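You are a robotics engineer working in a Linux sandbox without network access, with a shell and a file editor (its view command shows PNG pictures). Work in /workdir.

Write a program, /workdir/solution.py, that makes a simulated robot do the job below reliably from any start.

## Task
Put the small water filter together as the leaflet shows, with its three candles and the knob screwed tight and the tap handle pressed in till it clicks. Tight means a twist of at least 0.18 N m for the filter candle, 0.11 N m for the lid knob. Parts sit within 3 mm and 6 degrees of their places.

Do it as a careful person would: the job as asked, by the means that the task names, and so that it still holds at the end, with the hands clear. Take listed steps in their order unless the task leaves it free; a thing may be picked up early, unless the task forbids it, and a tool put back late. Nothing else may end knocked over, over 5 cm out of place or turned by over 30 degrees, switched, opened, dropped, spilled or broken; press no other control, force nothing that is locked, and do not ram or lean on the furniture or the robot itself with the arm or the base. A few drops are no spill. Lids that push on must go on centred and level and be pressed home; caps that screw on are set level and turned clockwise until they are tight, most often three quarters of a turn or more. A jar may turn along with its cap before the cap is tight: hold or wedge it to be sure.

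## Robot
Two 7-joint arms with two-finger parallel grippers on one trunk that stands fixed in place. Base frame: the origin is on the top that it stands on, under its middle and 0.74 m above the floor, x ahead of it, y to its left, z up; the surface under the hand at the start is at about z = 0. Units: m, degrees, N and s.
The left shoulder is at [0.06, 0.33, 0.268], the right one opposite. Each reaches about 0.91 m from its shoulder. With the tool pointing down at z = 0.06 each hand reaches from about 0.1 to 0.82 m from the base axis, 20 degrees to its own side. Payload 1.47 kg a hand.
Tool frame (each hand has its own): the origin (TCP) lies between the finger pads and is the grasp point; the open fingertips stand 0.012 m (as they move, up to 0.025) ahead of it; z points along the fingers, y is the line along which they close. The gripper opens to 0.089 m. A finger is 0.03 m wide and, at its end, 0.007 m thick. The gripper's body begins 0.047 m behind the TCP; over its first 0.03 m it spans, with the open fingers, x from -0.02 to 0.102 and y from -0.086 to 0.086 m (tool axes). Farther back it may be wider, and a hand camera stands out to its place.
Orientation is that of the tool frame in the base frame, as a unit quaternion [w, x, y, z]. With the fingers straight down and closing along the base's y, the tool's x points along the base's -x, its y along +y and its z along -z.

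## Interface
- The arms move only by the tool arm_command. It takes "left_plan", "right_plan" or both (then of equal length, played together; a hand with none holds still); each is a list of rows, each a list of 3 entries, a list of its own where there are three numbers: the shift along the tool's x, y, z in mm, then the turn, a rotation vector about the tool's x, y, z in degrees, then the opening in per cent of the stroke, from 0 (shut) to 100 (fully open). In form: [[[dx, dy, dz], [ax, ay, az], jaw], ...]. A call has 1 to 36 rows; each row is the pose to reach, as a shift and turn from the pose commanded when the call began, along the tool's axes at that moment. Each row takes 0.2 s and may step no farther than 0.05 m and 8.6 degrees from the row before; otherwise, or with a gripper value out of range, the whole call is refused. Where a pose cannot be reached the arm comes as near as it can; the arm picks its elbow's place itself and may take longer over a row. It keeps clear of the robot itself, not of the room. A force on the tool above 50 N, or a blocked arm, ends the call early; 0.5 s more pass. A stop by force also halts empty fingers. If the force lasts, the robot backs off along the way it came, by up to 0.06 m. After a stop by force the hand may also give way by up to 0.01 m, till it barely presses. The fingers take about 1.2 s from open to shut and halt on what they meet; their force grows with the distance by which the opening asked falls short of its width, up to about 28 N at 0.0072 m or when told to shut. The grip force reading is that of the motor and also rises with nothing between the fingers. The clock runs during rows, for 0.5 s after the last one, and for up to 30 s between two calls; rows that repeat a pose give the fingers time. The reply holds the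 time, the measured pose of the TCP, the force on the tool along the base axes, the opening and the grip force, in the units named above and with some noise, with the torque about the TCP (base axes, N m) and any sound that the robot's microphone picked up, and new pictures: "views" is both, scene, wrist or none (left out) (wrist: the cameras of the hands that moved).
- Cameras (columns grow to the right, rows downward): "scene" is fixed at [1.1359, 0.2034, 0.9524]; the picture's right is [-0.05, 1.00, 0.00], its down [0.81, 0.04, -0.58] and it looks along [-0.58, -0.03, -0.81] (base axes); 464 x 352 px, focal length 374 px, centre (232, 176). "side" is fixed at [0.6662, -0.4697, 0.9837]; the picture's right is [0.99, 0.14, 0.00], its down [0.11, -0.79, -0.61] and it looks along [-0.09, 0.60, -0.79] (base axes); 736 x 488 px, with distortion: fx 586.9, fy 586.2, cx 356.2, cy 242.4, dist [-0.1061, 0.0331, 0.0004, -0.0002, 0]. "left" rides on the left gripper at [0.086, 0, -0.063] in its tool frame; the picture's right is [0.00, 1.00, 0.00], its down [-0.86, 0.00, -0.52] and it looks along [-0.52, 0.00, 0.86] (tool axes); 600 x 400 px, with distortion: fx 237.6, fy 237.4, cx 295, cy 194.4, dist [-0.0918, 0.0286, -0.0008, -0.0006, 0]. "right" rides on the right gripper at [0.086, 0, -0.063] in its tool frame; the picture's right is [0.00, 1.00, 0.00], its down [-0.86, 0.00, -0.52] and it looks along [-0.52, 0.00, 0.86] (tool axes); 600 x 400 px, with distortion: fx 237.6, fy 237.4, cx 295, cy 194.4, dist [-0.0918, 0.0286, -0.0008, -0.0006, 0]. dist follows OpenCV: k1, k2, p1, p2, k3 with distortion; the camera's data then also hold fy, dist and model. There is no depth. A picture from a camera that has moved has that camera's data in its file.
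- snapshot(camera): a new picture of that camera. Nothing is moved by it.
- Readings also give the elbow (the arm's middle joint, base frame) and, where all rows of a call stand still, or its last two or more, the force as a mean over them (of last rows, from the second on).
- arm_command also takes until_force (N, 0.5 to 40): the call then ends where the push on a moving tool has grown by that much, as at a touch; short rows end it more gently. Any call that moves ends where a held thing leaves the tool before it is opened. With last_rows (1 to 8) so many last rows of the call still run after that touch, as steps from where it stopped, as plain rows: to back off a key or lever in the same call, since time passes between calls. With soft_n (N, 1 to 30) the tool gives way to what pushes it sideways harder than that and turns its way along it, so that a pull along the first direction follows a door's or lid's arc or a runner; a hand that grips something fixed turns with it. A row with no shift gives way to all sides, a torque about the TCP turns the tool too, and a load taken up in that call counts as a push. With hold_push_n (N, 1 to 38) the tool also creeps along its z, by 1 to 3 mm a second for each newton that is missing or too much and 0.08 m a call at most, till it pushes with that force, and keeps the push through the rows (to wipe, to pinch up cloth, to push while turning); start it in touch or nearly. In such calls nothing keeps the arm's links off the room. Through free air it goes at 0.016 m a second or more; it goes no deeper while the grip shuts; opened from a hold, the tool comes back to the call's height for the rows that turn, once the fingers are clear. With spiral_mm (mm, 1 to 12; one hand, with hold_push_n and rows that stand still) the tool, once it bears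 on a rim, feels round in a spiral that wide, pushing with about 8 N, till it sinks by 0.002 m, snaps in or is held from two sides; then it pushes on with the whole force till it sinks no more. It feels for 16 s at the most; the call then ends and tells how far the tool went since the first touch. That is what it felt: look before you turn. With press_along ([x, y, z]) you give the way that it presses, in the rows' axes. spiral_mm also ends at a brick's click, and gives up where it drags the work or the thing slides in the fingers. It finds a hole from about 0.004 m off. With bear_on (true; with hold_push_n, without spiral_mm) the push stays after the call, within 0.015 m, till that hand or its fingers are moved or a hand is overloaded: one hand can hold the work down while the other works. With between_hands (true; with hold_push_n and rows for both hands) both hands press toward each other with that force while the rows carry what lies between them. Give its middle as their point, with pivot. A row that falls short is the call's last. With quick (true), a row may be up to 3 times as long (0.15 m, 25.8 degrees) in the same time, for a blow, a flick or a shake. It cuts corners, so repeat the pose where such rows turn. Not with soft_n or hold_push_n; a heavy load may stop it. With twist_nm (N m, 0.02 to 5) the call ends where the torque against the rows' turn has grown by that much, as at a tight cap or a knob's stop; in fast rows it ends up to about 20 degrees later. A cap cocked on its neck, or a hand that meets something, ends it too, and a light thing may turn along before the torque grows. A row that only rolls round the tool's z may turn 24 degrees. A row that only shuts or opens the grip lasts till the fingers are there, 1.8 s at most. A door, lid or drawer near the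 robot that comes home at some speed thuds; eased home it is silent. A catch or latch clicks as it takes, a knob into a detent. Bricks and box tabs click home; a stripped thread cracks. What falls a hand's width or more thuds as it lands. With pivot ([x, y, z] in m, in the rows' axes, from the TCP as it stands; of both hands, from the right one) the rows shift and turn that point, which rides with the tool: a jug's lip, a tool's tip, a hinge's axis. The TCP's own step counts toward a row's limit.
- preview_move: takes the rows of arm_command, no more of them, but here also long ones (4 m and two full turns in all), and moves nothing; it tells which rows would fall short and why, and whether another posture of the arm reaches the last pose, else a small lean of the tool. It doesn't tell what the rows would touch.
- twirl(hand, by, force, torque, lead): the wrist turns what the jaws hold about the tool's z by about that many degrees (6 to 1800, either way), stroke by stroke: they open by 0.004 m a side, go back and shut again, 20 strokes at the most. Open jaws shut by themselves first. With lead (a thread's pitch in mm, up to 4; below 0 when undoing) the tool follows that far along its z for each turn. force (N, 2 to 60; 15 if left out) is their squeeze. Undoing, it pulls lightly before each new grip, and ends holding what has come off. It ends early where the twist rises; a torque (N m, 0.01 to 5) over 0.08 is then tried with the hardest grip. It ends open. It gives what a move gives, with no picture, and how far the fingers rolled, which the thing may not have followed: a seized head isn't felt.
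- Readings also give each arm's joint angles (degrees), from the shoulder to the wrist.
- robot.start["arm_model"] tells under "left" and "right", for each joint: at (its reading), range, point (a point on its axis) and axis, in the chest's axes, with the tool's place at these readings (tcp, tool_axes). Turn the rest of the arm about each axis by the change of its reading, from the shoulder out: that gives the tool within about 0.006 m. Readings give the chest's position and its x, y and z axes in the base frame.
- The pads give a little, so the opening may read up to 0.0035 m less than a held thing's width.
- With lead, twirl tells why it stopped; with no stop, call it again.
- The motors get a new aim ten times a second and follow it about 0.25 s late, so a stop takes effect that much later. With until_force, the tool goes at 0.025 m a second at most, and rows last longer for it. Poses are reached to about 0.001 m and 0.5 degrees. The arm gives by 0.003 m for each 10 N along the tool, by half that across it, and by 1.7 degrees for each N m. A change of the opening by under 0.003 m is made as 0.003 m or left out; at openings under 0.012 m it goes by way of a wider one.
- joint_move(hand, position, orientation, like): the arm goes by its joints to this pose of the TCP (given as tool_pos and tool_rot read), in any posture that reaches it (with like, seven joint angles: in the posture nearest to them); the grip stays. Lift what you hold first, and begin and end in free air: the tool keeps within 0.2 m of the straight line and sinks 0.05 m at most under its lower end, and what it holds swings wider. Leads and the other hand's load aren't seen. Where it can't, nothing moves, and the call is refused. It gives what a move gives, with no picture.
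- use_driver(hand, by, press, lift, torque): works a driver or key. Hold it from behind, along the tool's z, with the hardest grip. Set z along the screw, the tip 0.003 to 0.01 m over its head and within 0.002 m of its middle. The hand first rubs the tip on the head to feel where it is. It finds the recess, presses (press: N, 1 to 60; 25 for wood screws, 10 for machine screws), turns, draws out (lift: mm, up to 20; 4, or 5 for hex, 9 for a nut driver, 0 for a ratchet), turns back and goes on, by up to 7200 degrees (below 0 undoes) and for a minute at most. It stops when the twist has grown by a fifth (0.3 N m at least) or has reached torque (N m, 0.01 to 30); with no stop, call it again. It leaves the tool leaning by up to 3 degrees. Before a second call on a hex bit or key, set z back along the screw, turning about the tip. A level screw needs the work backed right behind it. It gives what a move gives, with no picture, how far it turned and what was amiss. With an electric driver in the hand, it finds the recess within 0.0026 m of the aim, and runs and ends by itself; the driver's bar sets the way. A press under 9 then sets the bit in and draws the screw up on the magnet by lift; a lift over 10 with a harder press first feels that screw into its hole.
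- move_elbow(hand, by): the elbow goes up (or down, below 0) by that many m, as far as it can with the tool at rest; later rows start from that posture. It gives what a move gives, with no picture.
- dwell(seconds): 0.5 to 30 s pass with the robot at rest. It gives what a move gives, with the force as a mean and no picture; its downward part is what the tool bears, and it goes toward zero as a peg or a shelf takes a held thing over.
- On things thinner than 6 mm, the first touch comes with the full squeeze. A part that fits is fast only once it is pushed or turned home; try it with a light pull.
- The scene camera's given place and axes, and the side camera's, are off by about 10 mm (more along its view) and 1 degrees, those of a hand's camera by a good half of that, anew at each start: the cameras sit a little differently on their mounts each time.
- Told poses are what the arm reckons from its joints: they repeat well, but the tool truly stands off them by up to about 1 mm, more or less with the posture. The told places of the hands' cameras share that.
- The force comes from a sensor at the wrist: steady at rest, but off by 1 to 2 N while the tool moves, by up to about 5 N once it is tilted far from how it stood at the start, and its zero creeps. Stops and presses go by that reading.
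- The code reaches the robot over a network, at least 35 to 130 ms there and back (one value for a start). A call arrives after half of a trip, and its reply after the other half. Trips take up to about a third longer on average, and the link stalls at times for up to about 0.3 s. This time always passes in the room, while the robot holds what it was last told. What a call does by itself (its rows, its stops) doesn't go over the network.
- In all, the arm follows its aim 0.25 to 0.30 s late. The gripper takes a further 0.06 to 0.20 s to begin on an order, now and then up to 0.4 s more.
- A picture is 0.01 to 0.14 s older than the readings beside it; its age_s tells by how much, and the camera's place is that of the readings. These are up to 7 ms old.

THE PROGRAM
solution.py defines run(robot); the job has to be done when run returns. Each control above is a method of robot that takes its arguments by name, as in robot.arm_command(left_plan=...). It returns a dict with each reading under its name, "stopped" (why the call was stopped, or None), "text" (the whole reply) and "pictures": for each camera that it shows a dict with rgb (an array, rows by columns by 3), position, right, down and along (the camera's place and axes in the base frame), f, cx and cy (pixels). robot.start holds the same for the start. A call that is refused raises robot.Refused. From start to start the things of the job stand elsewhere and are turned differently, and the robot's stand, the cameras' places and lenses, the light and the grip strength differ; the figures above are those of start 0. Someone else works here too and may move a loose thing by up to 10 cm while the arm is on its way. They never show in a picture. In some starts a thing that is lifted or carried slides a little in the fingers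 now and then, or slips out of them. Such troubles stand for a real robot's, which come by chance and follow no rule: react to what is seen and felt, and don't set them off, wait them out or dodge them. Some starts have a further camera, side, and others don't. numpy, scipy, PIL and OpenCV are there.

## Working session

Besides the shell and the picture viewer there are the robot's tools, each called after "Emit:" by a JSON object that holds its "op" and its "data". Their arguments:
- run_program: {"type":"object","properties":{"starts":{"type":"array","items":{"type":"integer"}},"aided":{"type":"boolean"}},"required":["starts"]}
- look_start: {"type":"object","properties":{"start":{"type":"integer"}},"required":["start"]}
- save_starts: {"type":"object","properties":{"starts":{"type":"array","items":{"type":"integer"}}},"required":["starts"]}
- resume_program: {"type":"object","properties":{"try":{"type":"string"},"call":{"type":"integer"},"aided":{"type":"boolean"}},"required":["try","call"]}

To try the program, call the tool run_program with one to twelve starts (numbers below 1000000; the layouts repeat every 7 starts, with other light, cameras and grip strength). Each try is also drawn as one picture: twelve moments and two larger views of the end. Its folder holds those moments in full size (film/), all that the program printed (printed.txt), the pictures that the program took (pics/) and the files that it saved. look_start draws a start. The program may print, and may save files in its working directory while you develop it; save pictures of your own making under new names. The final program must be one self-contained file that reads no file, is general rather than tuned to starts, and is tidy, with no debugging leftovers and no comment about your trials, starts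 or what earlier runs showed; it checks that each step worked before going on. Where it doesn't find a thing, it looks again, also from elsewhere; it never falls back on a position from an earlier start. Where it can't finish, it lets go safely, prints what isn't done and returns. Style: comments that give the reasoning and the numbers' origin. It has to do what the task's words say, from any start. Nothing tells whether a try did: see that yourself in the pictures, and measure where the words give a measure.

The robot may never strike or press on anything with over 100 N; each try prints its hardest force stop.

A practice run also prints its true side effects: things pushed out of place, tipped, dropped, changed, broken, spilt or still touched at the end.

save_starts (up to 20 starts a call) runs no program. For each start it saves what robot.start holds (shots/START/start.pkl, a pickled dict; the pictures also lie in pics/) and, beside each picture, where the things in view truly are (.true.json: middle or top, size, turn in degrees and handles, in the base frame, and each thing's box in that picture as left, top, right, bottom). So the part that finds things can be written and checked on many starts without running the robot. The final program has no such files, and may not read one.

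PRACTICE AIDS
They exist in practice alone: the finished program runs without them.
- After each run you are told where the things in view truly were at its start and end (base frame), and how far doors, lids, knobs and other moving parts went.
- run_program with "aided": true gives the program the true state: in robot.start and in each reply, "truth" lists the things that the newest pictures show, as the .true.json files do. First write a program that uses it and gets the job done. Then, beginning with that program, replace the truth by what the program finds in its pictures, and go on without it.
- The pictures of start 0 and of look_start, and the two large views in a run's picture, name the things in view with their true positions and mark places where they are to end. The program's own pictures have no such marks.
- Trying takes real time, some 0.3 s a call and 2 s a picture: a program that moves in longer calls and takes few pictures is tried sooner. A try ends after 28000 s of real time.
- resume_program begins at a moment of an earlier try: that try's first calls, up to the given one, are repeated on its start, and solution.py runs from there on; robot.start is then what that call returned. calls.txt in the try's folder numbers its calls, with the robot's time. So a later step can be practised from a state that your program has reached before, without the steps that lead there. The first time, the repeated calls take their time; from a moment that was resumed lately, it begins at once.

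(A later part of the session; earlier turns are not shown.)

```bash
cd /workdir; cat src/d_bench.py
```

```text
# ---------------------------------------------------------------------------------------------
# The left arm among the things on the table: getting about, looking, picking up, putting down
# ---------------------------------------------------------------------------------------------

# Hand places and yaws from which every spot of the table within reach is seen from several sides.
SURVEY = [(0.45, 0.30, 150), (0.58, 0.36, -150), (0.64, 0.40, -70), (0.66, 0.30, 20), (0.60, 0.05, -20),
          (0.55, 0.02, -110), (0.38, -0.10, -60), (0.33, 0.0, -170), (0.27, 0.02, 40), (0.40, 0.15, 100)]
SURVEY_Z = 0.33
ROBOT_POSTS = [(0, 0, 0.06, 1.0), (0.06, 0.33, 0.08, 0.35), (0.06, -0.33, 0.08, 0.35)]  # x, y, radius, top
LOOSE = [CHAMBER, GASKET, PLATE, LID, STRAINER, CARTRIDGE, *[CANDLE] * 3, *[SEAL] * 3, KNOB, HANDLE]


def hand_points(opening):
    """Points on the underside of the fingers, their links, the gripper's body and the camera."""
    tip, half = fingertip(opening) / MM, opening / 2 / MM
    rows = [(15, half, tip), (15, half + 7, tip), (15, half + 12.5, tip - 10), (7, half + 16, -18),
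            (7, half + 33, -35), (7, half + 48, -50), (20, 50, -47), (20, 0, -47)]
    points = [(x * a, y * b, z) for x, y, z in rows for a in (-1, 0, 1) for b in (-1, 1)]
    points += [(x, y, z) for x, z in ((30, -47), (72, -55), (110, -60), (-56, -80)) for y in (-25, 0, 25)]
    return np.array(points) * MM


class Bench:
    def __init__(self, robot):
        self.sounds = []
        readings = dict(robot.start, sounds=self.sounds)
        self.arm, self.helper = Arm(robot, "left", readings), Arm(robot, "right", readings)
        self.robot, self.eye = robot, Eye(robot.start["pictures"]["left"], self.arm)
        self.tank = self.leaflet = None
        self.loose, self.built, self.rounds = [], [], 0
        self.tabletop = np.zeros(GRID.shape[:2], bool)
        self.held = None    # the part in the fingers; its foot and its axes in the tool frame
        self.held_foot, self.held_axes = None, None

    # --- Getting about ---

    def clearance(self, pos, rot, opening, ignore=()):
        """The least distance from the hand to anything known. Things count as posts from the table up."""
        points = pos + hand_points(opening) @ rot.T
        posts = np.array(ROBOT_POSTS + [(*part.xy, radius, part.pose[Z] + top) for part in self.loose + self.built
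                                        if part not in ignore for radius, top in part.kind.posts])
        if self.tank and self.tank not in ignore:
            posts = np.vstack([posts, (*self.tap, 0.02, 0.082)])
        gaps = np.maximum(np.linalg.norm(points[:, None, :2] - posts[:, :2], axis=-1) - posts[:, 2],
                          points[:, None, 2] - posts[:, 3])
        if self.leaflet:
            (foot, lean), (width, depth, height) = self.leaflet, LEAFLET
            along, back = (points[:, :2] - foot) @ unit(lean - 90), (points[:, :2] - foot) @ unit(lean)
            above = (points[:, 2] * depth - back * height) / math.hypot(depth, height)
            gaps = np.append(gaps, np.max([abs(along) - width / 2, back - depth, above], axis=0))
        return gaps.min()

    @property
    def tap(self):
        return self.tank.xy + TAP_OUT * MM * unit(self.tank.pose[YAW])

    def within_reach(self, pos, rot):
        """The same place, drawn in toward the shoulder as far as the arm's length asks."""
        pos = np.array(pos, float)
        while self.arm.posture(pos, rot)[1] < 0.015:
            pos[:2] -= 0.005 * unit(self.arm.outward(pos))
        return pos

    def overhead(self, pos, rot):
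        """The place above pos where the hand and its load clear everything."""
        hang = 0.025 if self.held is None else max(0.025, -(rot @ self.held_foot)[2])
        height = max([LEAFLET[2]] + [part.top for part in self.built]) + hang + 0.025
        return self.within_reach(point(pos, max(pos[2], height)), rot)

    def rise(self):
        """Straight up past the neighbours first, since far out the arm has to draw in higher up."""
        arm = self.arm
        start, top = arm.pos, self.overhead(arm.pos, arm.goal[1])
        if norm(top[:2] - start[:2]) > 0.01 and start[2] < 0.12:
            arm.move(self.within_reach(start + 0.11 * UP, arm.goal[1]))
        if top[2] - arm.pos[2] > 0.005:
            arm.move(top)

    def go(self, pos, rot, jaw=None):
        arm = self.arm
        roll = abs(arm.posture(pos, rot)[0][6] - arm.read("joint angles")[6])
        near = norm(pos[:2] - arm.pos[:2]) < 0.1 and roll < 45 and self.held is None
        if not (near and all(self.clearance(arm.pos + t * (pos - arm.pos), r, arm.opening) > 0.006
                             for t, r in ((0, arm.rot), (0.33, arm.rot), (0.67, rot), (1, rot)))):
            self.rise()
            arm.travel(self.overhead(pos, rot), rot)
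        if norm(pos - arm.pos) > 3 * MM or jaw not in (None, arm.jaw):
            arm.move(pos, rot, jaw)

    # --- Looking ---

    def picture(self):
        self.arm.call("dwell", seconds=0.5)     # the picture is older than the readings: be at rest
        return dict(self.robot.snapshot(camera="left")["pictures"]["left"], tool=(self.arm.pos, self.arm.rot))

    def view(self):
        return View(self.picture(), self.eye)

    def lookout(self, target, radius, rot, opening, aside=0.0):
        """The TCP's place from which a round thing is seen almost from above, whole and clear of the fingers.

        The picture ends 12 degrees behind straight down, so the camera stands just inside the thing's edge."""
        camera = target + point(rot[:2, 0] * max(0.012, radius - 0.017), 0.14 + 0.7 * radius) + aside * rot[:, 1]
        pos = self.within_reach(camera - rot @ (CAMERA_AT[0], 0, -CAMERA_AT[1]), rot)
        while pos[2] < SURVEY_Z and self.clearance(pos, rot, opening) < 0.012:
            pos = self.within_reach(pos + 0.01 * UP, rot)
        return pos

    def look(self, target, radius, rot, jaw=None, aside=0.0):
        self.go(self.lookout(target, radius, rot, max(jaw or 0, self.arm.opening), aside), rot, jaw)
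        return self.view()

    def look_twice(self, target, radius):
        """From two opposite sides, which gives heights and tilts and cancels the camera's own errors."""
        outward = self.arm.outward(target)
        sides = sorted((-90, 90), key=lambda side: abs(side - self.arm.read("joint angles")[6]))
        return [self.look(target, radius, tool_axes(outward + side)) for side in sides]

    def survey_pictures(self):
        """Each round after the first looks from somewhat different places."""
        pictures, shift = [], 0.025 * (self.rounds > 0) * unit(137 * self.rounds)
        for x, y, yaw in SURVEY:
            rot = tool_axes(yaw + 400 * shift[0])
            self.go(self.overhead(point(shift + (x, y), SURVEY_Z), rot), rot)
            pictures.append(self.picture())
        self.rounds += 1
        return pictures

    def calibrate(self, views, seals, reaches):
        """The camera's mounting is the one under which the seals stay put from view to view."""
        poses, shares = fit(views, [(SEAL.outline, pose) for pose in seals], (X, Y), reaches, self.eye)
        if np.median(shares) < 0.7:
            self.eye.mount = np.zeros(6)
            raise Trouble("the seals don't agree from view to view")
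        return poses

    def get_bearings(self):
        """Calibrate the camera and find everything."""
        pictures = self.survey_pictures()
        self.eye.learn_table(pictures)
        views = [View(picture, self.eye) for picture in pictures]
        sightings = []
        for view in views:
            score, peaks = Survey([view]).score(SEAL.marks), []
            for _ in range(3):
                peaks.append(peak(score))
                score[cells_within(peaks[-1][1], 0.025)] = 0
            sightings.append(peaks)
        seals = [[*xy, 0, 0, 0, 0] for value, xy in max(sightings, key=lambda peaks: sum(v for v, _ in peaks))]
        seals = self.calibrate(views, seals, (14, 9, 5, 2.5, 2))

        survey = Survey(views)
        value, *leaflet = find_leaflet(survey)
        self.leaflet = leaflet if value > 0.8 else None
        tank = identify(survey, TANK, [])
        if tank is None:
            raise Trouble("the tank is not in sight")
        tank.pose[YAW] = tap_direction(survey, tank.xy)
        self.tank, self.built, self.loose = tank, [tank], []
        self.find_loose(survey)

        # Near views, with the seals all over the picture, bring the error down to about 0.2 mm.
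        middle = point(np.median(seals[:, :2], axis=0), 0.03)
        for side, radius, aside in ((150, 0.07, 0), (90, 0, 0.07), (30, 0.08, -0.07), (-30, 0, 0), (-90, 0.08, 0.07),
                                    (-150, 0.03, -0.07)):
            rot = tool_axes(self.arm.outward(middle) + side)
            views.append(self.look(middle + 0.7 * (0.08 - radius) * UP, radius, rot, aside=aside))
        self.calibrate(views, seals, (3, 2))

    def find_loose(self, survey):
        """Find the parts that are not on the filter; raise if one stays missing."""
        self.loose = [part for part in self.loose if norm(part.xy - self.tank.xy) < TANK.radius]
        kinds, missing = list(LOOSE), []
        for part in self.built[1:] + self.loose:
            kinds.remove(part.kind)
        for kind in kinds:
            others = self.built + [part for part in self.loose if {kind, part.kind} != {GASKET, STRAINER}]
            part = identify(survey, kind, others)
            if kind is GASKET:      # it is handed over lying on the strainer's rim
                part = identify(survey, kind, others, STRAINER.height) or part
            if part is None:
                missing.append(kind.name)
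            else:
                self.loose.append(part)
        self.tabletop |= survey.share("table", 0, 0.01, 0) > 0.7
        for part in self.loose:
            self.tabletop |= cells_within(part.xy, part.kind.radius + 0.02)
        if missing:
            raise Trouble("not in sight: " + ", ".join(missing))

    def look_round(self):
        self.find_loose(Survey([View(picture, self.eye) for picture in self.survey_pictures()]))

    # --- Picking up ---

    def plan_grasp(self, part):
        """The tool pose with the most room around it. Far out, leaning the hand keeps the elbow high."""
        kind, options = part.kind, []
        walled = kind in (GASKET, CHAMBER)
        if kind is HANDLE:      # by the bar's ends, which squares it in the fingers
            yaws = part.pose[YAW] + np.array([90, 270])
        elif kind is PLATE:     # the fingers pass between the studs
            yaws = part.pose[YAW] + np.arange(0, 360, 60)
        else:
            yaws = np.arange(0, 360, 10)
        for yaw in yaws:
            for lean in (0, 12):
                for side in (-90, 90) if walled else (0,):
                    rot = tool_axes(yaw, lean)
                    xy = part.xy + walled * (kind.radius - kind.width / 2) * unit(yaw + side)
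                    tip = max(part.pose[Z] + kind.tip, 1.2 * MM + 0.015 * math.sin(math.radians(lean)))
                    pos = point(xy, tip) - fingertip(kind.width) * rot[:, 2]
                    angles, spare = self.arm.posture(pos, rot)
                    if self.arm.reaches(pos, rot) and abs(angles[6]) < 150:
                        room = self.clearance(pos, rot, kind.opening, self.beneath(part))
                        lookout = self.lookout(point(part.xy, part.top), kind.radius, rot, kind.opening)
                        options.append((min(room, 0.015) + 0.2 * min(spare, 0.06) - 0.004 * (lean > 0)
                                        - 0.02 * lookout[2] - 1e-5 * abs(angles[6]), pos, rot))
        if not options:
            raise Trouble(f"the {kind.name} is out of reach")
        return max(options, key=lambda option: option[0])[1:]

    def beneath(self, part):
        """The part, and what it lies on or in."""
        return [other for other in self.loose + self.built if norm(other.xy - part.xy) < other.kind.radius]

    def pick(self, part):
        arm, kind = self.arm, part.kind
        view = self.look(point(part.xy, part.top), kind.radius, self.plan_grasp(part)[1], kind.opening)
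        pose, share = measure([view], kind.outline, part.pose, (X, Y, YAW), 6 * MM, kind.period)
        LOG("pick", kind.name, share, (pose - part.pose)[:2] * 1000, pose)
        if share < 0.55:
            raise Trouble(f"the {kind.name} is no longer where it was seen")
        part.pose = pose
        pos, rot = self.plan_grasp(part)
        above = point(pos, part.top + 0.035)
        self.go(self.within_reach(point(pos, max(above[2], arm.pos[2])), rot), rot)
        arm.move(above)
        arm.settle()
        if arm.move(pos, until_force=4):
            raise Trouble(f"the fingers met something beside the {kind.name}")
        # A seal squashes under the full grip and would then not go over its stud.
        arm.grip(kind.width - 1.5 * MM if kind is SEAL else 0.0)
        if not arm.holds(kind.width):
            raise Trouble(f"the fingers did not close on the {kind.name} as they should")
        self.loose.remove(part)
        self.held, self.held_axes = part, arm.rot.T @ pose_axes(pose)
        self.held_foot = arm.rot.T @ (pose[:3] - arm.pos)
        # The fingers have centred what they hold between them.
        self.held_foot[1] = round(self.held_foot[1] / kind.radius) * (kind.radius - kind.width / 2)
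        SNAP("held")
        self.rise()

    # --- Putting down ---

    def carrying(self, foot, yaw):
        """The tool pose that stands the held part upright with its foot there, turned to that yaw."""
        rot = turn(UP, yaw) @ self.held_axes.T
        return foot - rot @ self.held_foot, rot

    def yaw_for(self, tool_yaw):
        """The held part's yaw when the tool has that yaw."""
        return tool_yaw - bearing(self.held_axes[1, :2]) - 90

    def lower(self, foot, yaw, depth):
        """Bring the held part down by feel into a seat that is `depth` deep."""
        arm = self.arm
        pos, rot = self.carrying(foot, yaw)
        self.go(pos + (depth + 0.012) * UP, rot)
        arm.settle()
        SNAP("over")
        for n in range(13):
            aim = pos + point((n > 0) * (1.2 if n < 7 else 2.4) * MM * unit(60 * n + 30 * (n > 6)), 0)
            if n:
                arm.move(aim + (depth + 0.002) * UP)
            touched = arm.move(aim - 0.005 * UP, until_force=4)
            LOG("touch", touched, (arm.pos - pos) * 1000)
            if not touched:
                raise Trouble(f"the {self.held.kind.name} met no seat")
            if arm.pos[2] - pos[2] > 2.5 * MM:
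                arm.sink(5)
                LOG("pushed", (arm.pos - pos) * 1000, arm.force, arm.moment)
                arm.ease()
            if arm.pos[2] - pos[2] < 2.5 * MM:
                return
        raise Trouble(f"the {self.held.kind.name} does not go into its seat")

    def let_go(self, opening=None):
        """Open, and note where the part was left."""
        arm, part = self.arm, self.held
        part.pose = np.array([*(arm.pos + arm.rot @ self.held_foot), bearing((arm.rot @ self.held_axes)[:, 0]), 0, 0])
        self.held = None
        arm.grip(opening or part.kind.opening)
        return part

    def free_spot(self, radius):
        """The roomiest place on the table that is easy to reach."""
        room = ndimage.distance_transform_edt(ndimage.binary_closing(self.tabletop, iterations=6)) * CELL
        for part in self.loose + self.built:
            room = np.minimum(room, np.linalg.norm(GRID - part.xy, axis=-1) - part.kind.radius - 0.3 * part.top)
        room = np.minimum(room, np.linalg.norm(GRID - self.tap, axis=-1) - 0.045)
        reach = np.linalg.norm(GRID - self.arm.shoulder, axis=-1)
        room = np.minimum(room, 0.12) - 0.1 * abs(reach - 0.52)
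        room[(reach < 0.4) | (reach > 0.66) | (GRID[..., 0] < 0.25)] = 0
        value, xy = peak(room)
        if value < radius:
            raise Trouble("there is no room on the table")
        return xy

    def free_hand(self):
        """Leave the hand empty and high up. A part still held is set down on the table."""
        arm = self.arm
        arm.call("dwell", seconds=0.5)
        arm.goal = (arm.pos, tool_axes(arm.yaw) if abs(arm.rot[2, 2]) > 0.995 else arm.rot)
        if self.held is not None and arm.holds(self.held.kind.width):
            self.rise()
            xy = self.free_spot(self.held.kind.radius)
            pos, rot = self.carrying(point(xy, 0), self.yaw_for(arm.outward(xy)))
            self.go(pos + 0.025 * UP, rot)
            arm.move(pos - 0.005 * UP, until_force=3)
            self.loose.append(self.let_go())
        elif self.held is None and arm.read("grasp_force") > 1.5:
            arm.grip(min(STROKE, arm.opening + 0.01))
        self.held = None
        self.rise()
```

```bash
cd /workdir; cat src/e_job.py; cat dev/harness.py
```

```text
# ---------------------------------------------------------------------------------------------
# The job, in the leaflet's order. Each part is placed, then fastened or checked.
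# ---------------------------------------------------------------------------------------------

# The height of each part's foot in the finished filter.
SEAT = {HANDLE: 0.046, CARTRIDGE: 0.024, PLATE: 0.127, SEAL: 0.139, CANDLE: 0.147, GASKET: 0.139,
        CHAMBER: 0.148, STRAINER: 0.243, LID: 0.259, KNOB: 0.290}
STUD_TOP = 0.157
PITCH = 1.75 * MM
PARKED = point((0.30, -0.45), 0.35)


class Thread:
    """start: the foot's height where the thread takes. tip, width: where the fingers turn the part.
    torque: what it is tightened to."""

    def __init__(self, start, tip, width, torque):
        self.start, self.tip, self.width, self.torque = start * MM, tip * MM, width * MM, torque


THREADS = {CANDLE: Thread(152, 74, 24.2, 0.30), KNOB: Thread(294.5, 6.5, 33.5, 0.24)}


class Job(Bench):
    def __init__(self, robot):
        super().__init__(robot)
        self.placed = None      # the part that is on the filter but not yet fastened or checked
        self.turned = 0.0       # how far it has been screwed on

    def parts(self, kind):
        return [part for part in self.built if part.kind is kind]

    def fetch(self, kind):
        self.pick(min((part for part in self.loose if part.kind is kind), key=lambda part: norm(part.xy - self.tank.xy)))

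    def install(self, opening=None, z=None):
        self.placed = self.let_go(opening)
        self.placed.pose[Z] = z or SEAT[self.placed.kind]
        self.built.append(self.placed)

    def take_off(self, part, why):
        """The part lies badly on the filter: it counts as loose again, to be picked up from there."""
        self.built.remove(part)
        self.loose.append(part)
        self.placed = None
        raise Trouble(f"the {part.kind.name} {why}")

    def check(self, name, views, outline, pose, free, slack=4 * MM, period=None, least=0.5):
        found, share = measure(views, outline, pose, free, slack, period)
        LOG("check", name, round(share, 2), (found - pose)[:3] * 1000, found[3:])
        if share < least:
            raise Trouble(f"the {name} is not seen where it should be")
        return found

    def check_seated(self, part):
        """Measure a wide round part from two sides: it must lie level, at its height, over the one below."""
        kind, below = part.kind, [other for other in self.built[:-1] if other.kind.radius > 0.06][-1]
        views = self.look_twice(point(part.xy, part.top), kind.radius)
        part.pose = self.check(kind.name, views, kind.outline, part.pose, (X, Y, Z, YAW, TILT_X, TILT_Y))
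        LOG("seated", (part.xy - below.xy) * 1000, (part.pose[Z] - SEAT[kind]) * 1000)
        if abs(part.pose[Z] - SEAT[kind]) > 2.5 * MM or norm(part.pose[TILT_X:]) > 2:
            self.take_off(part, "is not down in its seat")
        part.pose[[Z, TILT_X, TILT_Y]] = SEAT[kind], 0, 0

    def start(self):
        self.helper.to_height(max(0.38, self.helper.pos[2]))
        self.helper.travel(PARKED, tool_axes(-30))
        self.arm.to_height(max(0.35, self.arm.pos[2]))
        self.get_bearings()

    # --- The tap handle ---

    def measure_tank(self):
        tank = self.tank
        views = [self.look(point(tank.xy, tank.top), TANK.radius, tool_axes(tank.pose[YAW] + side)) for side in (-60, 60)]
        outline = TANK.outline + [HANDLE_IN_TAP if self.parts(HANDLE) else TAP]
        tank.pose = self.check("tank", views, outline, tank.pose, (X, Y, YAW), 6 * MM)

    def place_handle(self):
        self.measure_tank()
        along = self.tank.pose[YAW]
        view = self.look(point(self.tap, 0.062), 0.012, tool_axes(along))
        bore = self.check("tap", [view], [TAP], self.tank.pose, (X, Y))[:2] + self.tap - self.tank.xy
        self.fetch(HANDLE)
        self.sounds.clear()
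        # It slides in freely until a millimetre short of home.
        self.lower(point(bore, SEAT[HANDLE] + MM), self.yaw_for(along), 0.015)
        self.install()
        self.arm.to_height(0.2)

    def click_handle(self, handle):
        """The tank tips over at about 12 N on the tap, so the left hand holds its far rim down."""
        arm, helper, along = self.arm, self.helper, self.tank.pose[YAW]
        rim = self.tank.xy - 0.0705 * unit(along)
        yaw = min(along + np.array([120, 180, 240]), key=lambda yaw: abs(wrap(yaw - arm.outward(rim))))
        self.go(point(rim, self.tank.top + fingertip(0) + 0.012), tool_axes(yaw), 0.0)
        if not arm.to_height(self.tank.top + fingertip(0) - 0.006, until_force=4):
            raise Trouble("the tank's rim was not felt")
        beside = point(handle.xy + 0.1 * unit(along), 0.3)
        try:
            helper.travel(beside, tool_axes(along))
            helper.move(point(handle.xy, handle.top + 0.1), jaw=0.0)
            helper.to_height(handle.top + fingertip(0) + 0.02)
            helper.settle()
            if not helper.to_height(handle.top + fingertip(0) - 0.006, until_force=4):
                raise Trouble("the tap handle was not felt")
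            arm.bear(14)    # only now, because a stop at a touch slackens both arms
            arm.bear(18)
            for force in (8, 14, 20, 25, 30, 34, 38, 41, 43):
                helper.bear(force)
                LOG("press", helper.pos * 1000, helper.force, arm.read("tool_pos"), arm.force, self.sounds)
                if any(word in sound for sound in self.sounds for word in ("snap", "click")):
                    break
            else:
                raise Trouble("the tap handle did not click")
        finally:
            helper.ease()
            helper.move(point(helper.pos, 0.2))
            helper.move(beside)
            helper.travel(PARKED, tool_axes(-30))
            arm.ease()
            arm.to_height(0.2)

    # --- The cartridge and the plate ---

    def place_cartridge(self):
        self.measure_tank()
        self.fetch(CARTRIDGE)
        self.lower(point(self.tank.xy, SEAT[CARTRIDGE]), self.yaw_for(self.tank.pose[YAW]), 0.011)
        self.install(0.03)
        self.arm.to_height(0.2)

    def check_cartridge(self, part):
        """Its socket is 3.5 mm too wide, so it does not centre itself. Only its stem shows well."""
        views = self.look_twice(point(part.xy, self.tank.top), TANK.radius)
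        self.tank.pose = self.check("tank", views, TANK.outline, self.tank.pose, (X, Y))
        part.pose = self.check("cartridge", views, [STEM], part.pose, (X, Y, Z), least=0)
        LOG("seated", (part.xy - self.tank.xy) * 1000, (part.pose[Z] - SEAT[CARTRIDGE]) * 1000)

    def place_plate(self):
        self.measure_tank()
        self.fetch(PLATE)
        # One stud lies opposite the tap. Each candle will drag the plate about a degree clockwise.
        wanted = self.yaw_for(self.tank.pose[YAW])
        self.lower(point(self.tank.xy, SEAT[PLATE]), wanted + wrap(self.tank.pose[YAW] + 182 - wanted, 120), 0.008)
        self.install()

    # --- The seals ---

    def find_stud(self, index):
        """Measure the plate again, and one of its studs from straight above. Returns its place and the tool's yaw."""
        plate, = self.parts(PLATE)
        direction = plate.pose[YAW] + 120 * index
        xy = plate.xy + STUD_OUT * MM * unit(direction)
        yaw = self.arm.outward(xy) + np.clip(wrap(direction - self.arm.outward(xy)), -150, 150)
        view = self.look(point(xy, STUD_TOP), 0.035, tool_axes(yaw))
        plate.pose = self.check("plate", [view], [PLATE.outline[0], PLATE.outline[1 + index]], plate.pose, (X, Y, YAW))
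        xy = plate.xy + STUD_OUT * MM * unit(plate.pose[YAW] + 120 * index)
        return self.check("stud", [view], [STUD], [*xy, STUD_TOP, 0, 0, 0], (X, Y), 0)[:2], yaw

    def place_seal(self):
        arm = self.arm
        xy, yaw = self.find_stud(len(self.parts(SEAL)))
        self.fetch(SEAL)
        pos, rot = self.carrying(point(xy, STUD_TOP), self.yaw_for(yaw))
        self.go(pos + 0.012 * UP, rot)
        arm.settle()
        SNAP("over")
        stopped = arm.move(pos - 0.004 * UP, until_force=4)
        LOG("seal", (arm.pos - pos) * 1000, stopped)
        self.install(z=STUD_TOP)
        self.placed.pose[:2] = xy

    def push_seal(self, seal):
        """The fingertips straddle the stud and push the seal down it."""
        arm, gap = self.arm, 0.016
        home = SEAT[SEAL] + SEAL.height + fingertip(gap)
        self.go(point(seal.xy, STUD_TOP + 0.045), tool_axes(arm.yaw))
        arm.grip(gap)
        arm.settle()
        arm.to_height(home - 0.005, until_force=6)
        LOG("seal touched", (arm.pos - point(seal.xy, home)) * 1000)
        for force in (10, 16, 22, 22, 26, 26, 30):
            arm.bear(force)
            LOG("seal pushed", (arm.pos - point(seal.xy, home)) * 1000, arm.force)
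            if force > 20 and arm.pos[2] < home + 1.5 * MM:
                break
        arm.ease()
        short = arm.pos[2] - home
        arm.grip(gap + 0.006)
        arm.to_height(0.22)
        seal.pose[Z] = SEAT[SEAL] + max(0.0, short)
        if short > 2 * MM:
            SNAP("jam")
            self.take_off(seal, "did not go down its stud")

    # --- The candles and the knob ---

    def start_thread(self, xy, depth):
        """Set the held part on its stud and give it a sixth of a turn, so that it stays there."""
        arm, thread = self.arm, THREADS[self.held.kind]
        self.lower(point(xy, thread.start), self.yaw_for(arm.outward(xy) + 30), depth)
        try:
            arm.bear(6)
            arm.roll(60, 6, arm.pos + arm.rot @ self.held_foot)
            LOG("started", arm.pos * 1000, arm.force, arm.moment)
            arm.ease()
        finally:
            self.install(self.held.kind.width + 0.008, thread.start)
            self.turned = 60

    def place_candle(self):
        xy, _ = self.find_stud(len(self.parts(CANDLE)))
        self.fetch(CANDLE)
        self.start_thread(xy, 0.005)

    def place_knob(self):
        self.fetch(KNOB)
        self.start_thread(self.parts(LID)[0].xy, 0.009)

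    def screw(self, part):
        """Turn it home stroke by stroke. The hand presses down meanwhile, and so holds what lies
        below by friction: 25 N hold well over 0.5 N m."""
        arm, kind, thread = self.arm, part.kind, THREADS[part.kind]
        wide, outward = thread.width + 0.013, arm.outward(part.xy)
        view = self.look(point(part.xy, part.top), kind.radius, tool_axes(outward + 130))
        part.pose = self.check(kind.name, [view], kind.outline[-1:], part.pose, (X, Y, YAW), period=kind.period)
        while self.turned < 1600:
            # The fingers come down on the flats of the candle's hexagon.
            yaw = outward + 130 + wrap(part.pose[YAW] + 30 - outward - 130, 60)
            pos = point(part.xy, thread.start - PITCH * self.turned / 360 + thread.tip + fingertip(thread.width))
            if arm.pos[2] > pos[2] + 0.01:
                self.go(pos + 0.03 * UP, tool_axes(yaw), wide)
            else:
                arm.roll(wrap(arm.yaw - outward) - (yaw - outward), 22)
            if arm.move(pos, tool_axes(yaw), until_force=4):
                raise Trouble(f"the fingers met the {kind.name}'s top")
            arm.grip(0.0)
            LOG("regrip", self.turned, arm.opening, arm.pos * 1000, arm.force, arm.moment)
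            try:
                tight = self.stroke(thread)
            finally:
                self.turned += (yaw - arm.yaw + 10) % 360 - 10
                part.pose[YAW] = arm.yaw - 30
                arm.ease()
                arm.grip(wide)
            if tight:
                LOG("tight", self.turned)
                part.pose[Z] = SEAT[kind]
                return self.check_screwed(part)
        raise Trouble(f"the {kind.name} does not get tight")

    def stroke(self, thread):
        """Both threads seat after three turns. Fast rows would run into the seat and kick the plate round."""
        arm = self.arm
        if not arm.holds(thread.width):
            raise Trouble("the fingers did not close on the part to be turned")
        slack = arm.moment[2]
        arm.bear(14)
        if self.turned < 960:
            seated = arm.roll(min(240, 1020 - self.turned), 16, twist_nm=0.12)
        else:
            arm.bear(22)
            seated = arm.roll(90, 2.5, twist_nm=0.08) or arm.roll(90, 2.5, twist_nm=0.08)
        LOG("stroke", seated, arm.pos * 1000, arm.force, arm.moment)
        if not seated:
            return False
        for force in (15, 24, 26):
            arm.bear(force)
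        for _ in range(min(20, int(arm.roll_left / 2))):
            arm.roll(2, 2)
            LOG("tighten", arm.yaw, arm.force, arm.moment)
            if arm.moment[2] - slack > thread.torque:
                return True
        return False

    def check_screwed(self, part):
        """A cocked thread gets tight too, but with the part standing high: feel its top."""
        arm, top = self.arm, part.top + fingertip(0)
        arm.move(point(part.xy, top + 0.012))
        arm.grip(0.0)
        arm.to_height(top - 0.004, until_force=4)
        LOG("top", (arm.pos[2] - top) * 1000)
        high = arm.pos[2] - top
        arm.to_height(top + 0.03)
        if abs(high) > 2.5 * MM:
            raise Trouble(f"the {part.kind.name} is tight but not at its height")

    def square_plate(self):
        """Measure how far the candles have dragged the plate round, and turn it back by one of them."""
        arm, (plate,), (handle,), candles = self.arm, self.parts(PLATE), self.parts(HANDLE), self.parts(CANDLE)
        view = self.look(point(handle.xy, handle.top), HANDLE.radius, tool_axes(self.tank.pose[YAW]))
        handle.pose = self.check("tap handle", [view], HANDLE.outline, handle.pose, (X, Y, YAW), 6 * MM)
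        for _ in range(4):
            views = self.look_twice(point(plate.xy, candles[0].top), 0.05)
            for candle in candles:
                candle.pose = self.check("candle", views, CANDLE.outline[-1:], candle.pose, (X, Y, YAW), 6 * MM, 60)
            plate.pose[:2] = np.mean([candle.xy for candle in candles], axis=0)
            self.tank.pose[:2], self.tank.pose[YAW] = plate.xy, bearing(handle.xy - plate.xy)
            off = np.mean([wrap(bearing(candle.xy - plate.xy) - self.tank.pose[YAW] - 180, 120) for candle in candles])
            plate.pose[YAW] += wrap(self.tank.pose[YAW] + 180 + off - plate.pose[YAW], 120)
            LOG("plate off", off)
            if abs(off) < 3:
                return
            candle, thread = candles[0], THREADS[CANDLE]
            yaw = arm.outward(candle.xy) + wrap(candle.pose[YAW] + 30 - arm.outward(candle.xy), 60)
            pos = point(candle.xy, SEAT[CANDLE] + thread.tip + fingertip(thread.width))
            self.go(pos + 0.03 * UP, tool_axes(yaw), thread.width + 0.013)
            arm.settle()
            arm.move(pos, until_force=4)
            arm.grip(0.0)
            arm.roll(off, 1, point(plate.xy, pos[2]))
            arm.grip(thread.width + 0.013)
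        raise Trouble("the plate does not turn back to its place")

    # --- The gasket, the chamber, the strainer and the lid ---

    def place_gasket(self):
        """The fingers go down between two candles until the gripper's body is just over their tops."""
        arm, (plate,) = self.arm, self.parts(PLATE)
        views = self.look_twice(point(plate.xy, STUD_TOP + 0.02), PLATE.radius)
        plate.pose = self.check("plate", views, PLATE.outline[:1], plate.pose, (X, Y))
        self.fetch(GASKET)
        side = 90 * np.sign(self.held_foot[1])
        yaw = min((plate.pose[YAW] + 60 + 120 * k - side for k in range(3)),
                  key=lambda yaw: abs(wrap(yaw - arm.outward(plate.xy))))
        pos, rot = self.carrying(point(plate.xy, STUD_TOP), self.yaw_for(yaw))
        self.go(pos + 0.015 * UP, rot)
        arm.settle()
        SNAP("over")
        arm.move(pos - 0.01 * UP, until_force=3)
        LOG("gasket", (arm.pos - pos) * 1000)
        self.install(0.018)

    def check_gasket(self, gasket):
        plate, = self.parts(PLATE)
        views = self.look_twice(point(plate.xy, STUD_TOP + 0.02), PLATE.radius)
        plate.pose = self.check("plate", views, PLATE.outline[:1], plate.pose, (X, Y))
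        self.check("gasket", views, GASKET.outline[1:], gasket.pose, (X, Y, Z, TILT_X, TILT_Y), least=0)

    def place_on(self, kind, below, depth):
        self.fetch(kind)
        self.lower(point(self.parts(below)[0].xy, SEAT[kind]), self.yaw_for(self.tank.pose[YAW] + 60), depth)
        self.install()

    # --- The whole ---

    def steps(self):
        def fitting(place, finish):
            def step():
                if self.placed is None:
                    place()
                finish(self.placed)
                self.placed = None
            return step

        return [("the first look round", self.start),
                ("the tap handle", fitting(self.place_handle, self.click_handle)),
                ("the cartridge", fitting(self.place_cartridge, self.check_cartridge)),
                ("the candle plate", fitting(self.place_plate, self.check_seated)),
                *[(f"seal {k}", fitting(self.place_seal, self.push_seal)) for k in (1, 2, 3)],
                *[(f"candle {k}", fitting(self.place_candle, self.screw)) for k in (1, 2, 3)],
                ("the plate's turn", self.square_plate),
                ("the gasket", fitting(self.place_gasket, self.check_gasket)),
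                ("the chamber", fitting(lambda: self.place_on(CHAMBER, PLATE, 0.009), self.check_seated)),
                ("the strainer", fitting(lambda: self.place_on(STRAINER, CHAMBER, 0.02), self.check_seated)),
                ("the lid", fitting(lambda: self.place_on(LID, STRAINER, 0.009), self.check_seated)),
                ("the knob", fitting(self.place_knob, self.screw))]

    def recover(self):
        SNAP("trouble")
        self.free_hand()
        if self.tank is not None:
            self.look_round()


def run(robot):
    job = Job(robot)
    first = RESUME(job)
    steps = job.steps()
    for number, (name, step) in enumerate(steps):
        if number < first:
            continue
        MARK(job, number, name)
        for attempt in range(4):
            try:
                if attempt:
                    job.recover()
                step()
                break
            except (Trouble, robot.Refused) as trouble:
                print(f"{name}: {trouble}")
        else:
            print("Not done:", ", ".join(name for name, _ in steps[number:]))
            break
    job.free_hand()
    SNAP("end")


# ---- development harness (not part of the final program) ----
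import pickle, os, glob, traceback, time as _time
np.set_printoptions(precision=1, suppress=True, linewidth=220)
_G = dict(n=0, step='', job=None, log=None, label='', t=0)
def _f(x):
    if isinstance(x, np.ndarray) and x.shape == (6,): return str(np.r_[x[:3] * 1000, x[3:]])
    if isinstance(x, np.ndarray) and x.size and abs(x).max() < 1: return np.array2string(x, precision=2)
    if isinstance(x, float): return '%.4g' % x
    if isinstance(x, str): return x.replace('the force on the tool changed by as much as was asked', 'UF').split('; the commanded')[0][:150]
    return str(x)
def LOG(*a):
    _G['log'].write('#%d t%.0f ' % (_G['n'], _G['t']) + ' '.join(_f(x) for x in a) + '\n'); _G['log'].flush()
_print = print
def print(*a): LOG('PRINT', *a); _print('#%d' % _G['n'], *[_f(x) for x in a])
def SNAP(label):
    _G['label'] = label; job = _G['job']; job.view()
def MARK(job, number, name):
    _G['step'] = '%02d' % number; LOG('=====', number, name)
    P = lambda p: (p.kind.name, p.pose.copy())
    pickle.dump(dict(n=_G['n'], number=number, eye=dict(vars(job.eye)), leaflet=job.leaflet, tabletop=np.packbits(job.tabletop), loose=[P(p) for p in job.loose], built=[P(p) for p in job.built], jaw=(job.arm.jaw, job.helper.jaw)), open('state%02d.pk' % number, 'wb'))
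def RESUME(job):
    _G['job'] = job
    if not FROM: return 0
    s = pickle.load(open('/workdir/runs/%s/state%02d.pk' % FROM, 'rb')); K = {k.name: k for k in LOOSE + [TANK]}
    vars(job.eye).update(s['eye']); job.leaflet = s['leaflet']; job.tabletop = np.unpackbits(s['tabletop'])[:job.tabletop.size].reshape(job.tabletop.shape) > 0; _G['n'] = s['n']
    job.loose = [Part(K[n], p) for n, p in s['loose']]; job.built = [Part(K[n], p) for n, p in s['built']]; job.tank = job.built[0]
    job.arm.call('dwell', seconds=.5); job.arm.jaw, job.helper.jaw = s['jaw']
    for a in (job.arm, job.helper): a.goal = (a.pos, a.rot)
    return FROM[1]
class _Proxy:
    def __init__(s, r): s._r = r; s.start = r.start; s.Refused = r.Refused; s.last = {}
    def __getattr__(s, name):
        def call(**kw):
            try: o = getattr(s._r, name)(**kw)
            except s._r.Refused as e: LOG('REFUSED', name, str(e)); raise
            _G['n'] += 1; _G['t'] = o.get('time_s', _G['t']); job = _G['job']
            if name == 'snapshot':
                f = '%04d_%s%s' % (_G['n'], _G['step'], _G['label'])
                held = job.held and (job.held.kind.name, job.held_foot, job.held_axes)
                pickle.dump(dict(pic=dict(o['pictures'][kw['camera']], tool=(job.arm.pos, job.arm.rot)), truth=o.get('truth'), state=dict(s.last), eye=dict(vars(job.eye)), held=held), open(f + '.pkl', 'wb'))
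                if _G['label'] and held and o.get('truth'):
                    T = [t for t in o['truth'] if t['name'].endswith({'candle': 'filter candle', 'lid': 'filter lid'}.get(held[0], held[0]))]
                    want = job.arm.pos + job.arm.rot @ (held[1] + held[2] @ (UP * job.held.kind.height / 2))
                    if T:
                        t = min(T, key=lambda t: norm(t['centre'] - want)); LOG('   TRUTH', _G['label'], held[0], 'off', (t['centre'] - want) * 1000, 'tool', job.arm.rot.T @ (t['centre'] - want) * 1000, 'tilt', t['tilt'], 'yaw', t['yaw'])
                _G['label'] = ''
            else:
                s.last.update({k: v for k, v in o.items() if k not in ('pictures', 'text', 'truth')})
                h = 'right' if 'right_plan' in kw or kw.get('hand') == 'right' else 'left'
                _G['calls'].write('#%d t%.1f %s %s %s %s o%.1f g%s F%s M%s j7 %s %s %s\n' % (_G['n'], _G['t'], name, h[0], {k: v for k, v in kw.items() if k in ('until_force', 'hold_push_n', 'twist_nm', 'spiral_mm')} or '', np.array(o[h + '_tool_pos']) * 1000, o[h + '_opening'] * 1000, o[h + '_grasp_force'], o[h + '_force'], o[h + '_moment'], o[h + '_joint angles'][6], _f(o['stopped'] or ''), o.get('heard') or '')); _G['calls'].flush()
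                if o.get('heard'): LOG('heard', o['heard'])
            return o
        return call
_run = run
def run(robot):
    _G['log'] = open('log.txt', 'w'); _G['calls'] = open('moves.txt', 'w'); t = _time.time()
    try: _run(_Proxy(robot))
    except Exception: LOG(traceback.format_exc().replace('\n', '\n ')[-1500:].encode()); _print('EXC', traceback.format_exc()[-500:])
    _print('end at', _G['n'], _G['t'], 'real', round(_time.time() - t))
```

```bash
cd /workdir; cat dev/drop.py; cat dev/vt.py; cat dev/sh.py; ls runs | tail -12; cat runs/029_start10/printed.txt | head -40
```

```text
import traceback
np.set_printoptions(precision=1, suppress=True, linewidth=220)
def LOG(*a): pass
def SNAP(*a): pass
NAMES={'tap handle':HANDLE,'filter candle':CANDLE,'lid knob':KNOB,'mineral cartridge':CARTRIDGE,'upper chamber':CHAMBER,'candle plate':PLATE,'small filter lid':LID,'candle seal':SEAL,'strainer':STRAINER}
def run(robot):
    job=Job(robot); arm=job.arm; log=open('log.txt','w')
    job.helper.to_height(0.38); job.helper.travel(PARKED,tool_axes(-30)); arm.to_height(0.36)
    def truth():
        arm.travel(point((.3,.42),.40),tool_axes(30))
        return robot.snapshot(camera='scene')['truth']
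    def world():
        T=truth(); job.loose=[]; tipped=[]
        for t in T:
            if t['name'] in NAMES:
                if t['tilt']>8: tipped.append(t)
                p=Part(NAMES[t['name']],[*t['centre'][:2],0,t['yaw']-30*(t['name']=='candle plate'),0,0]); p.tilt=t['tilt']; job.loose.append(p)
            if t['name']=='small filter tank':
                job.tank=Part(TANK,[*(np.array(t['centre'][:2])-.029*unit(t['yaw']-90)),0,t['yaw']-90,0,0]); job.built=[job.tank]
            if 'leaflet' in t['name']: job.leaflet=(np.array(t['centre'][:2])-.0965*unit(t['yaw']+90),t['yaw']+90)
        return T
    world(); n=0
    for k in [CANDLE,HANDLE,KNOB,CANDLE,CANDLE,HANDLE,CHAMBER,CANDLE,KNOB,CANDLE,HANDLE,CANDLE,CARTRIDGE,CANDLE,KNOB,CANDLE]:
        c=[p for p in job.loose if p.kind is k and p.tilt<8]
        if not c: continue
        n+=1; part=c[n%len(c)]
        try:
            pos,rot=job.plan_grasp(part)
            if job.clearance(pos,rot,k.opening,[part])<0.002: continue
            job.go(point(pos,part.top+.04),rot,k.opening); arm.settle()
            if arm.move(pos,until_force=4): raise Trouble('met')
            arm.grip(0)
            if not arm.holds(k.width): raise Trouble('nohold')
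            job.held=part; job.held_foot=arm.rot.T@(part.pose[:3]-arm.pos); t0=arm.readings['time_s']
            job.rise(); job.go(point(job.tank.xy,.36),tool_axes(-30)); job.go(pos+.02*UP,rot); arm.move(pos-.004*UP,until_force=3)
            log.write(f'{n} {k.name} ok slide {(arm.pos[2]-pos[2])*1000:.1f}\n'); job.held=None; arm.grip(k.opening); job.rise()
        except Trouble as e:
            z=arm.pos[2]-pos[2]; d=norm(arm.pos[:2]-pos[:2]); job.held=None; arm.goal=(arm.pos,arm.rot); arm.call('dwell',seconds=3); arm.grip(.06); job.rise(); old=part.xy; T=world()
            t=min((t for t in T if NAMES.get(t['name']) is k),key=lambda t:norm(t['centre'][:2]-old))
            s=f'{n} {k.name} {str(e)[-30:]} up {z*1000:.0f} away {d*1000:.0f} -> moved {(t["centre"][:2]-old)*1000} z {t["centre"][2]} tilt {t["tilt"]} {job.sounds}'; job.sounds.clear()
            print(s); log.write(s+'\n')
        log.flush()
import glob,pickle,time,sys,os
exec(''.join(open(f'/workdir/src/{n}.py').read() for n in ('a_core','b_vision','c_parts')))
np.set_printoptions(precision=2,suppress=True,linewidth=200)
def load(f): return pickle.load(open(f,'rb'))
def eye_of(d):
    e=Eye.__new__(Eye); vars(e).update(d['eye']); return e
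def getview(run,n,eye=None):
    d=load(glob.glob(f'/workdir/runs/{run}/{n:04d}_*.pkl')[0]); v=View(d['pic'],eye or eye_of(d)); v.d=d; return v
def state_eye(run,k=1): return eye_of(load(f'/workdir/runs/{run}/state{k:02d}.pk'))
def survey_views(run):
    e=state_eye(run); return [View(load(f)['pic'],e) for f in sorted(glob.glob(f'/workdir/runs/{run}/*_00.pkl'))]
def truth(d):
    T={}
    for f in glob.glob(f'/workdir/runs/{d}/*_00.pkl'):
        for t in load(f)['truth'] or []: T[(t['name'],tuple(t['centre']))]=t
    return list(T.values())
def redraw(view,things,P,half,out=400):
    u=view.project(np.array(P,float)); s=out/(2*half); M=np.array([[s,0,out/2-s*u[0]],[0,s,out/2-s*u[1]]])
    im=cv2.warpAffine(view.picture['rgb'][...,::-1],M,(out,out),flags=cv2.INTER_CUBIC); im=np.clip(255*(im/255.)**0.8*1.2,0,255).astype('uint8')
    for outline,pose in things:
        for e in outline:
            pts,at,g,n=trace(view,e,np.array(pose,float),2*MM)
            for q in at*s+M[:,2]: cv2.circle(im,(int(q[0]*16),int(q[1]*16)),28,(255,0,255),-1,cv2.LINE_AA,4)
            _,w,_=place(view,e,np.array(pose,float))
            for q in view.project(w)*s+M[:,2]: cv2.circle(im,(int(q[0]*16),int(q[1]*16)),16,(0,255,255),-1,cv2.LINE_AA,4)
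    return im
def mosaic(ims,cols,f='/workdir/tmp/a.png'):
    ims=list(ims)
    while len(ims)%cols: ims.append(ims[0]*0)
    cv2.imwrite(f,np.vstack([np.hstack(ims[i:i+cols]) for i in range(0,len(ims),cols)]))
import sys,pickle,cv2,numpy as np
# sh.py rundir cols scale names... : mosaic of saved pictures
d=sys.argv[1]; cols=int(sys.argv[2]); sc=float(sys.argv[3]); ims=[]
for n in sys.argv[4:]:
    box=None
    if ':' in n: n,b=n.split(':'); box=list(map(int,b.split(',')))
    im=pickle.load(open(f'/workdir/runs/{d}/{n}.pkl','rb'))['pic']['rgb'][...,::-1]
    if box: im=im[box[1]:box[3],box[0]:box[2]]
    im=cv2.resize(im,(int(600*sc),int(400*sc)),interpolation=cv2.INTER_CUBIC); im=np.clip(255*(im/255.)**0.8*1.15,0,255).astype('uint8')
    cv2.putText(im,n,(5,18),0,0.6,(0,255,255),1); ims.append(im)
while len(ims)%cols: ims.append(ims[0]*0)
cv2.imwrite('/workdir/tmp/a.png',np.vstack([np.hstack(ims[i:i+cols]) for i in range(0,len(ims),cols)]))
027_start1
027_start3
027_start4
027_start5
028_start1
028_start6
028_start7
028_start9
029_start0
029_start10
029_start2
029_start7
4 candle d pose is now the measured one up 110 away 1 -> moved [ 1. 69.] z 0.02 tilt 90 ['thud']
```

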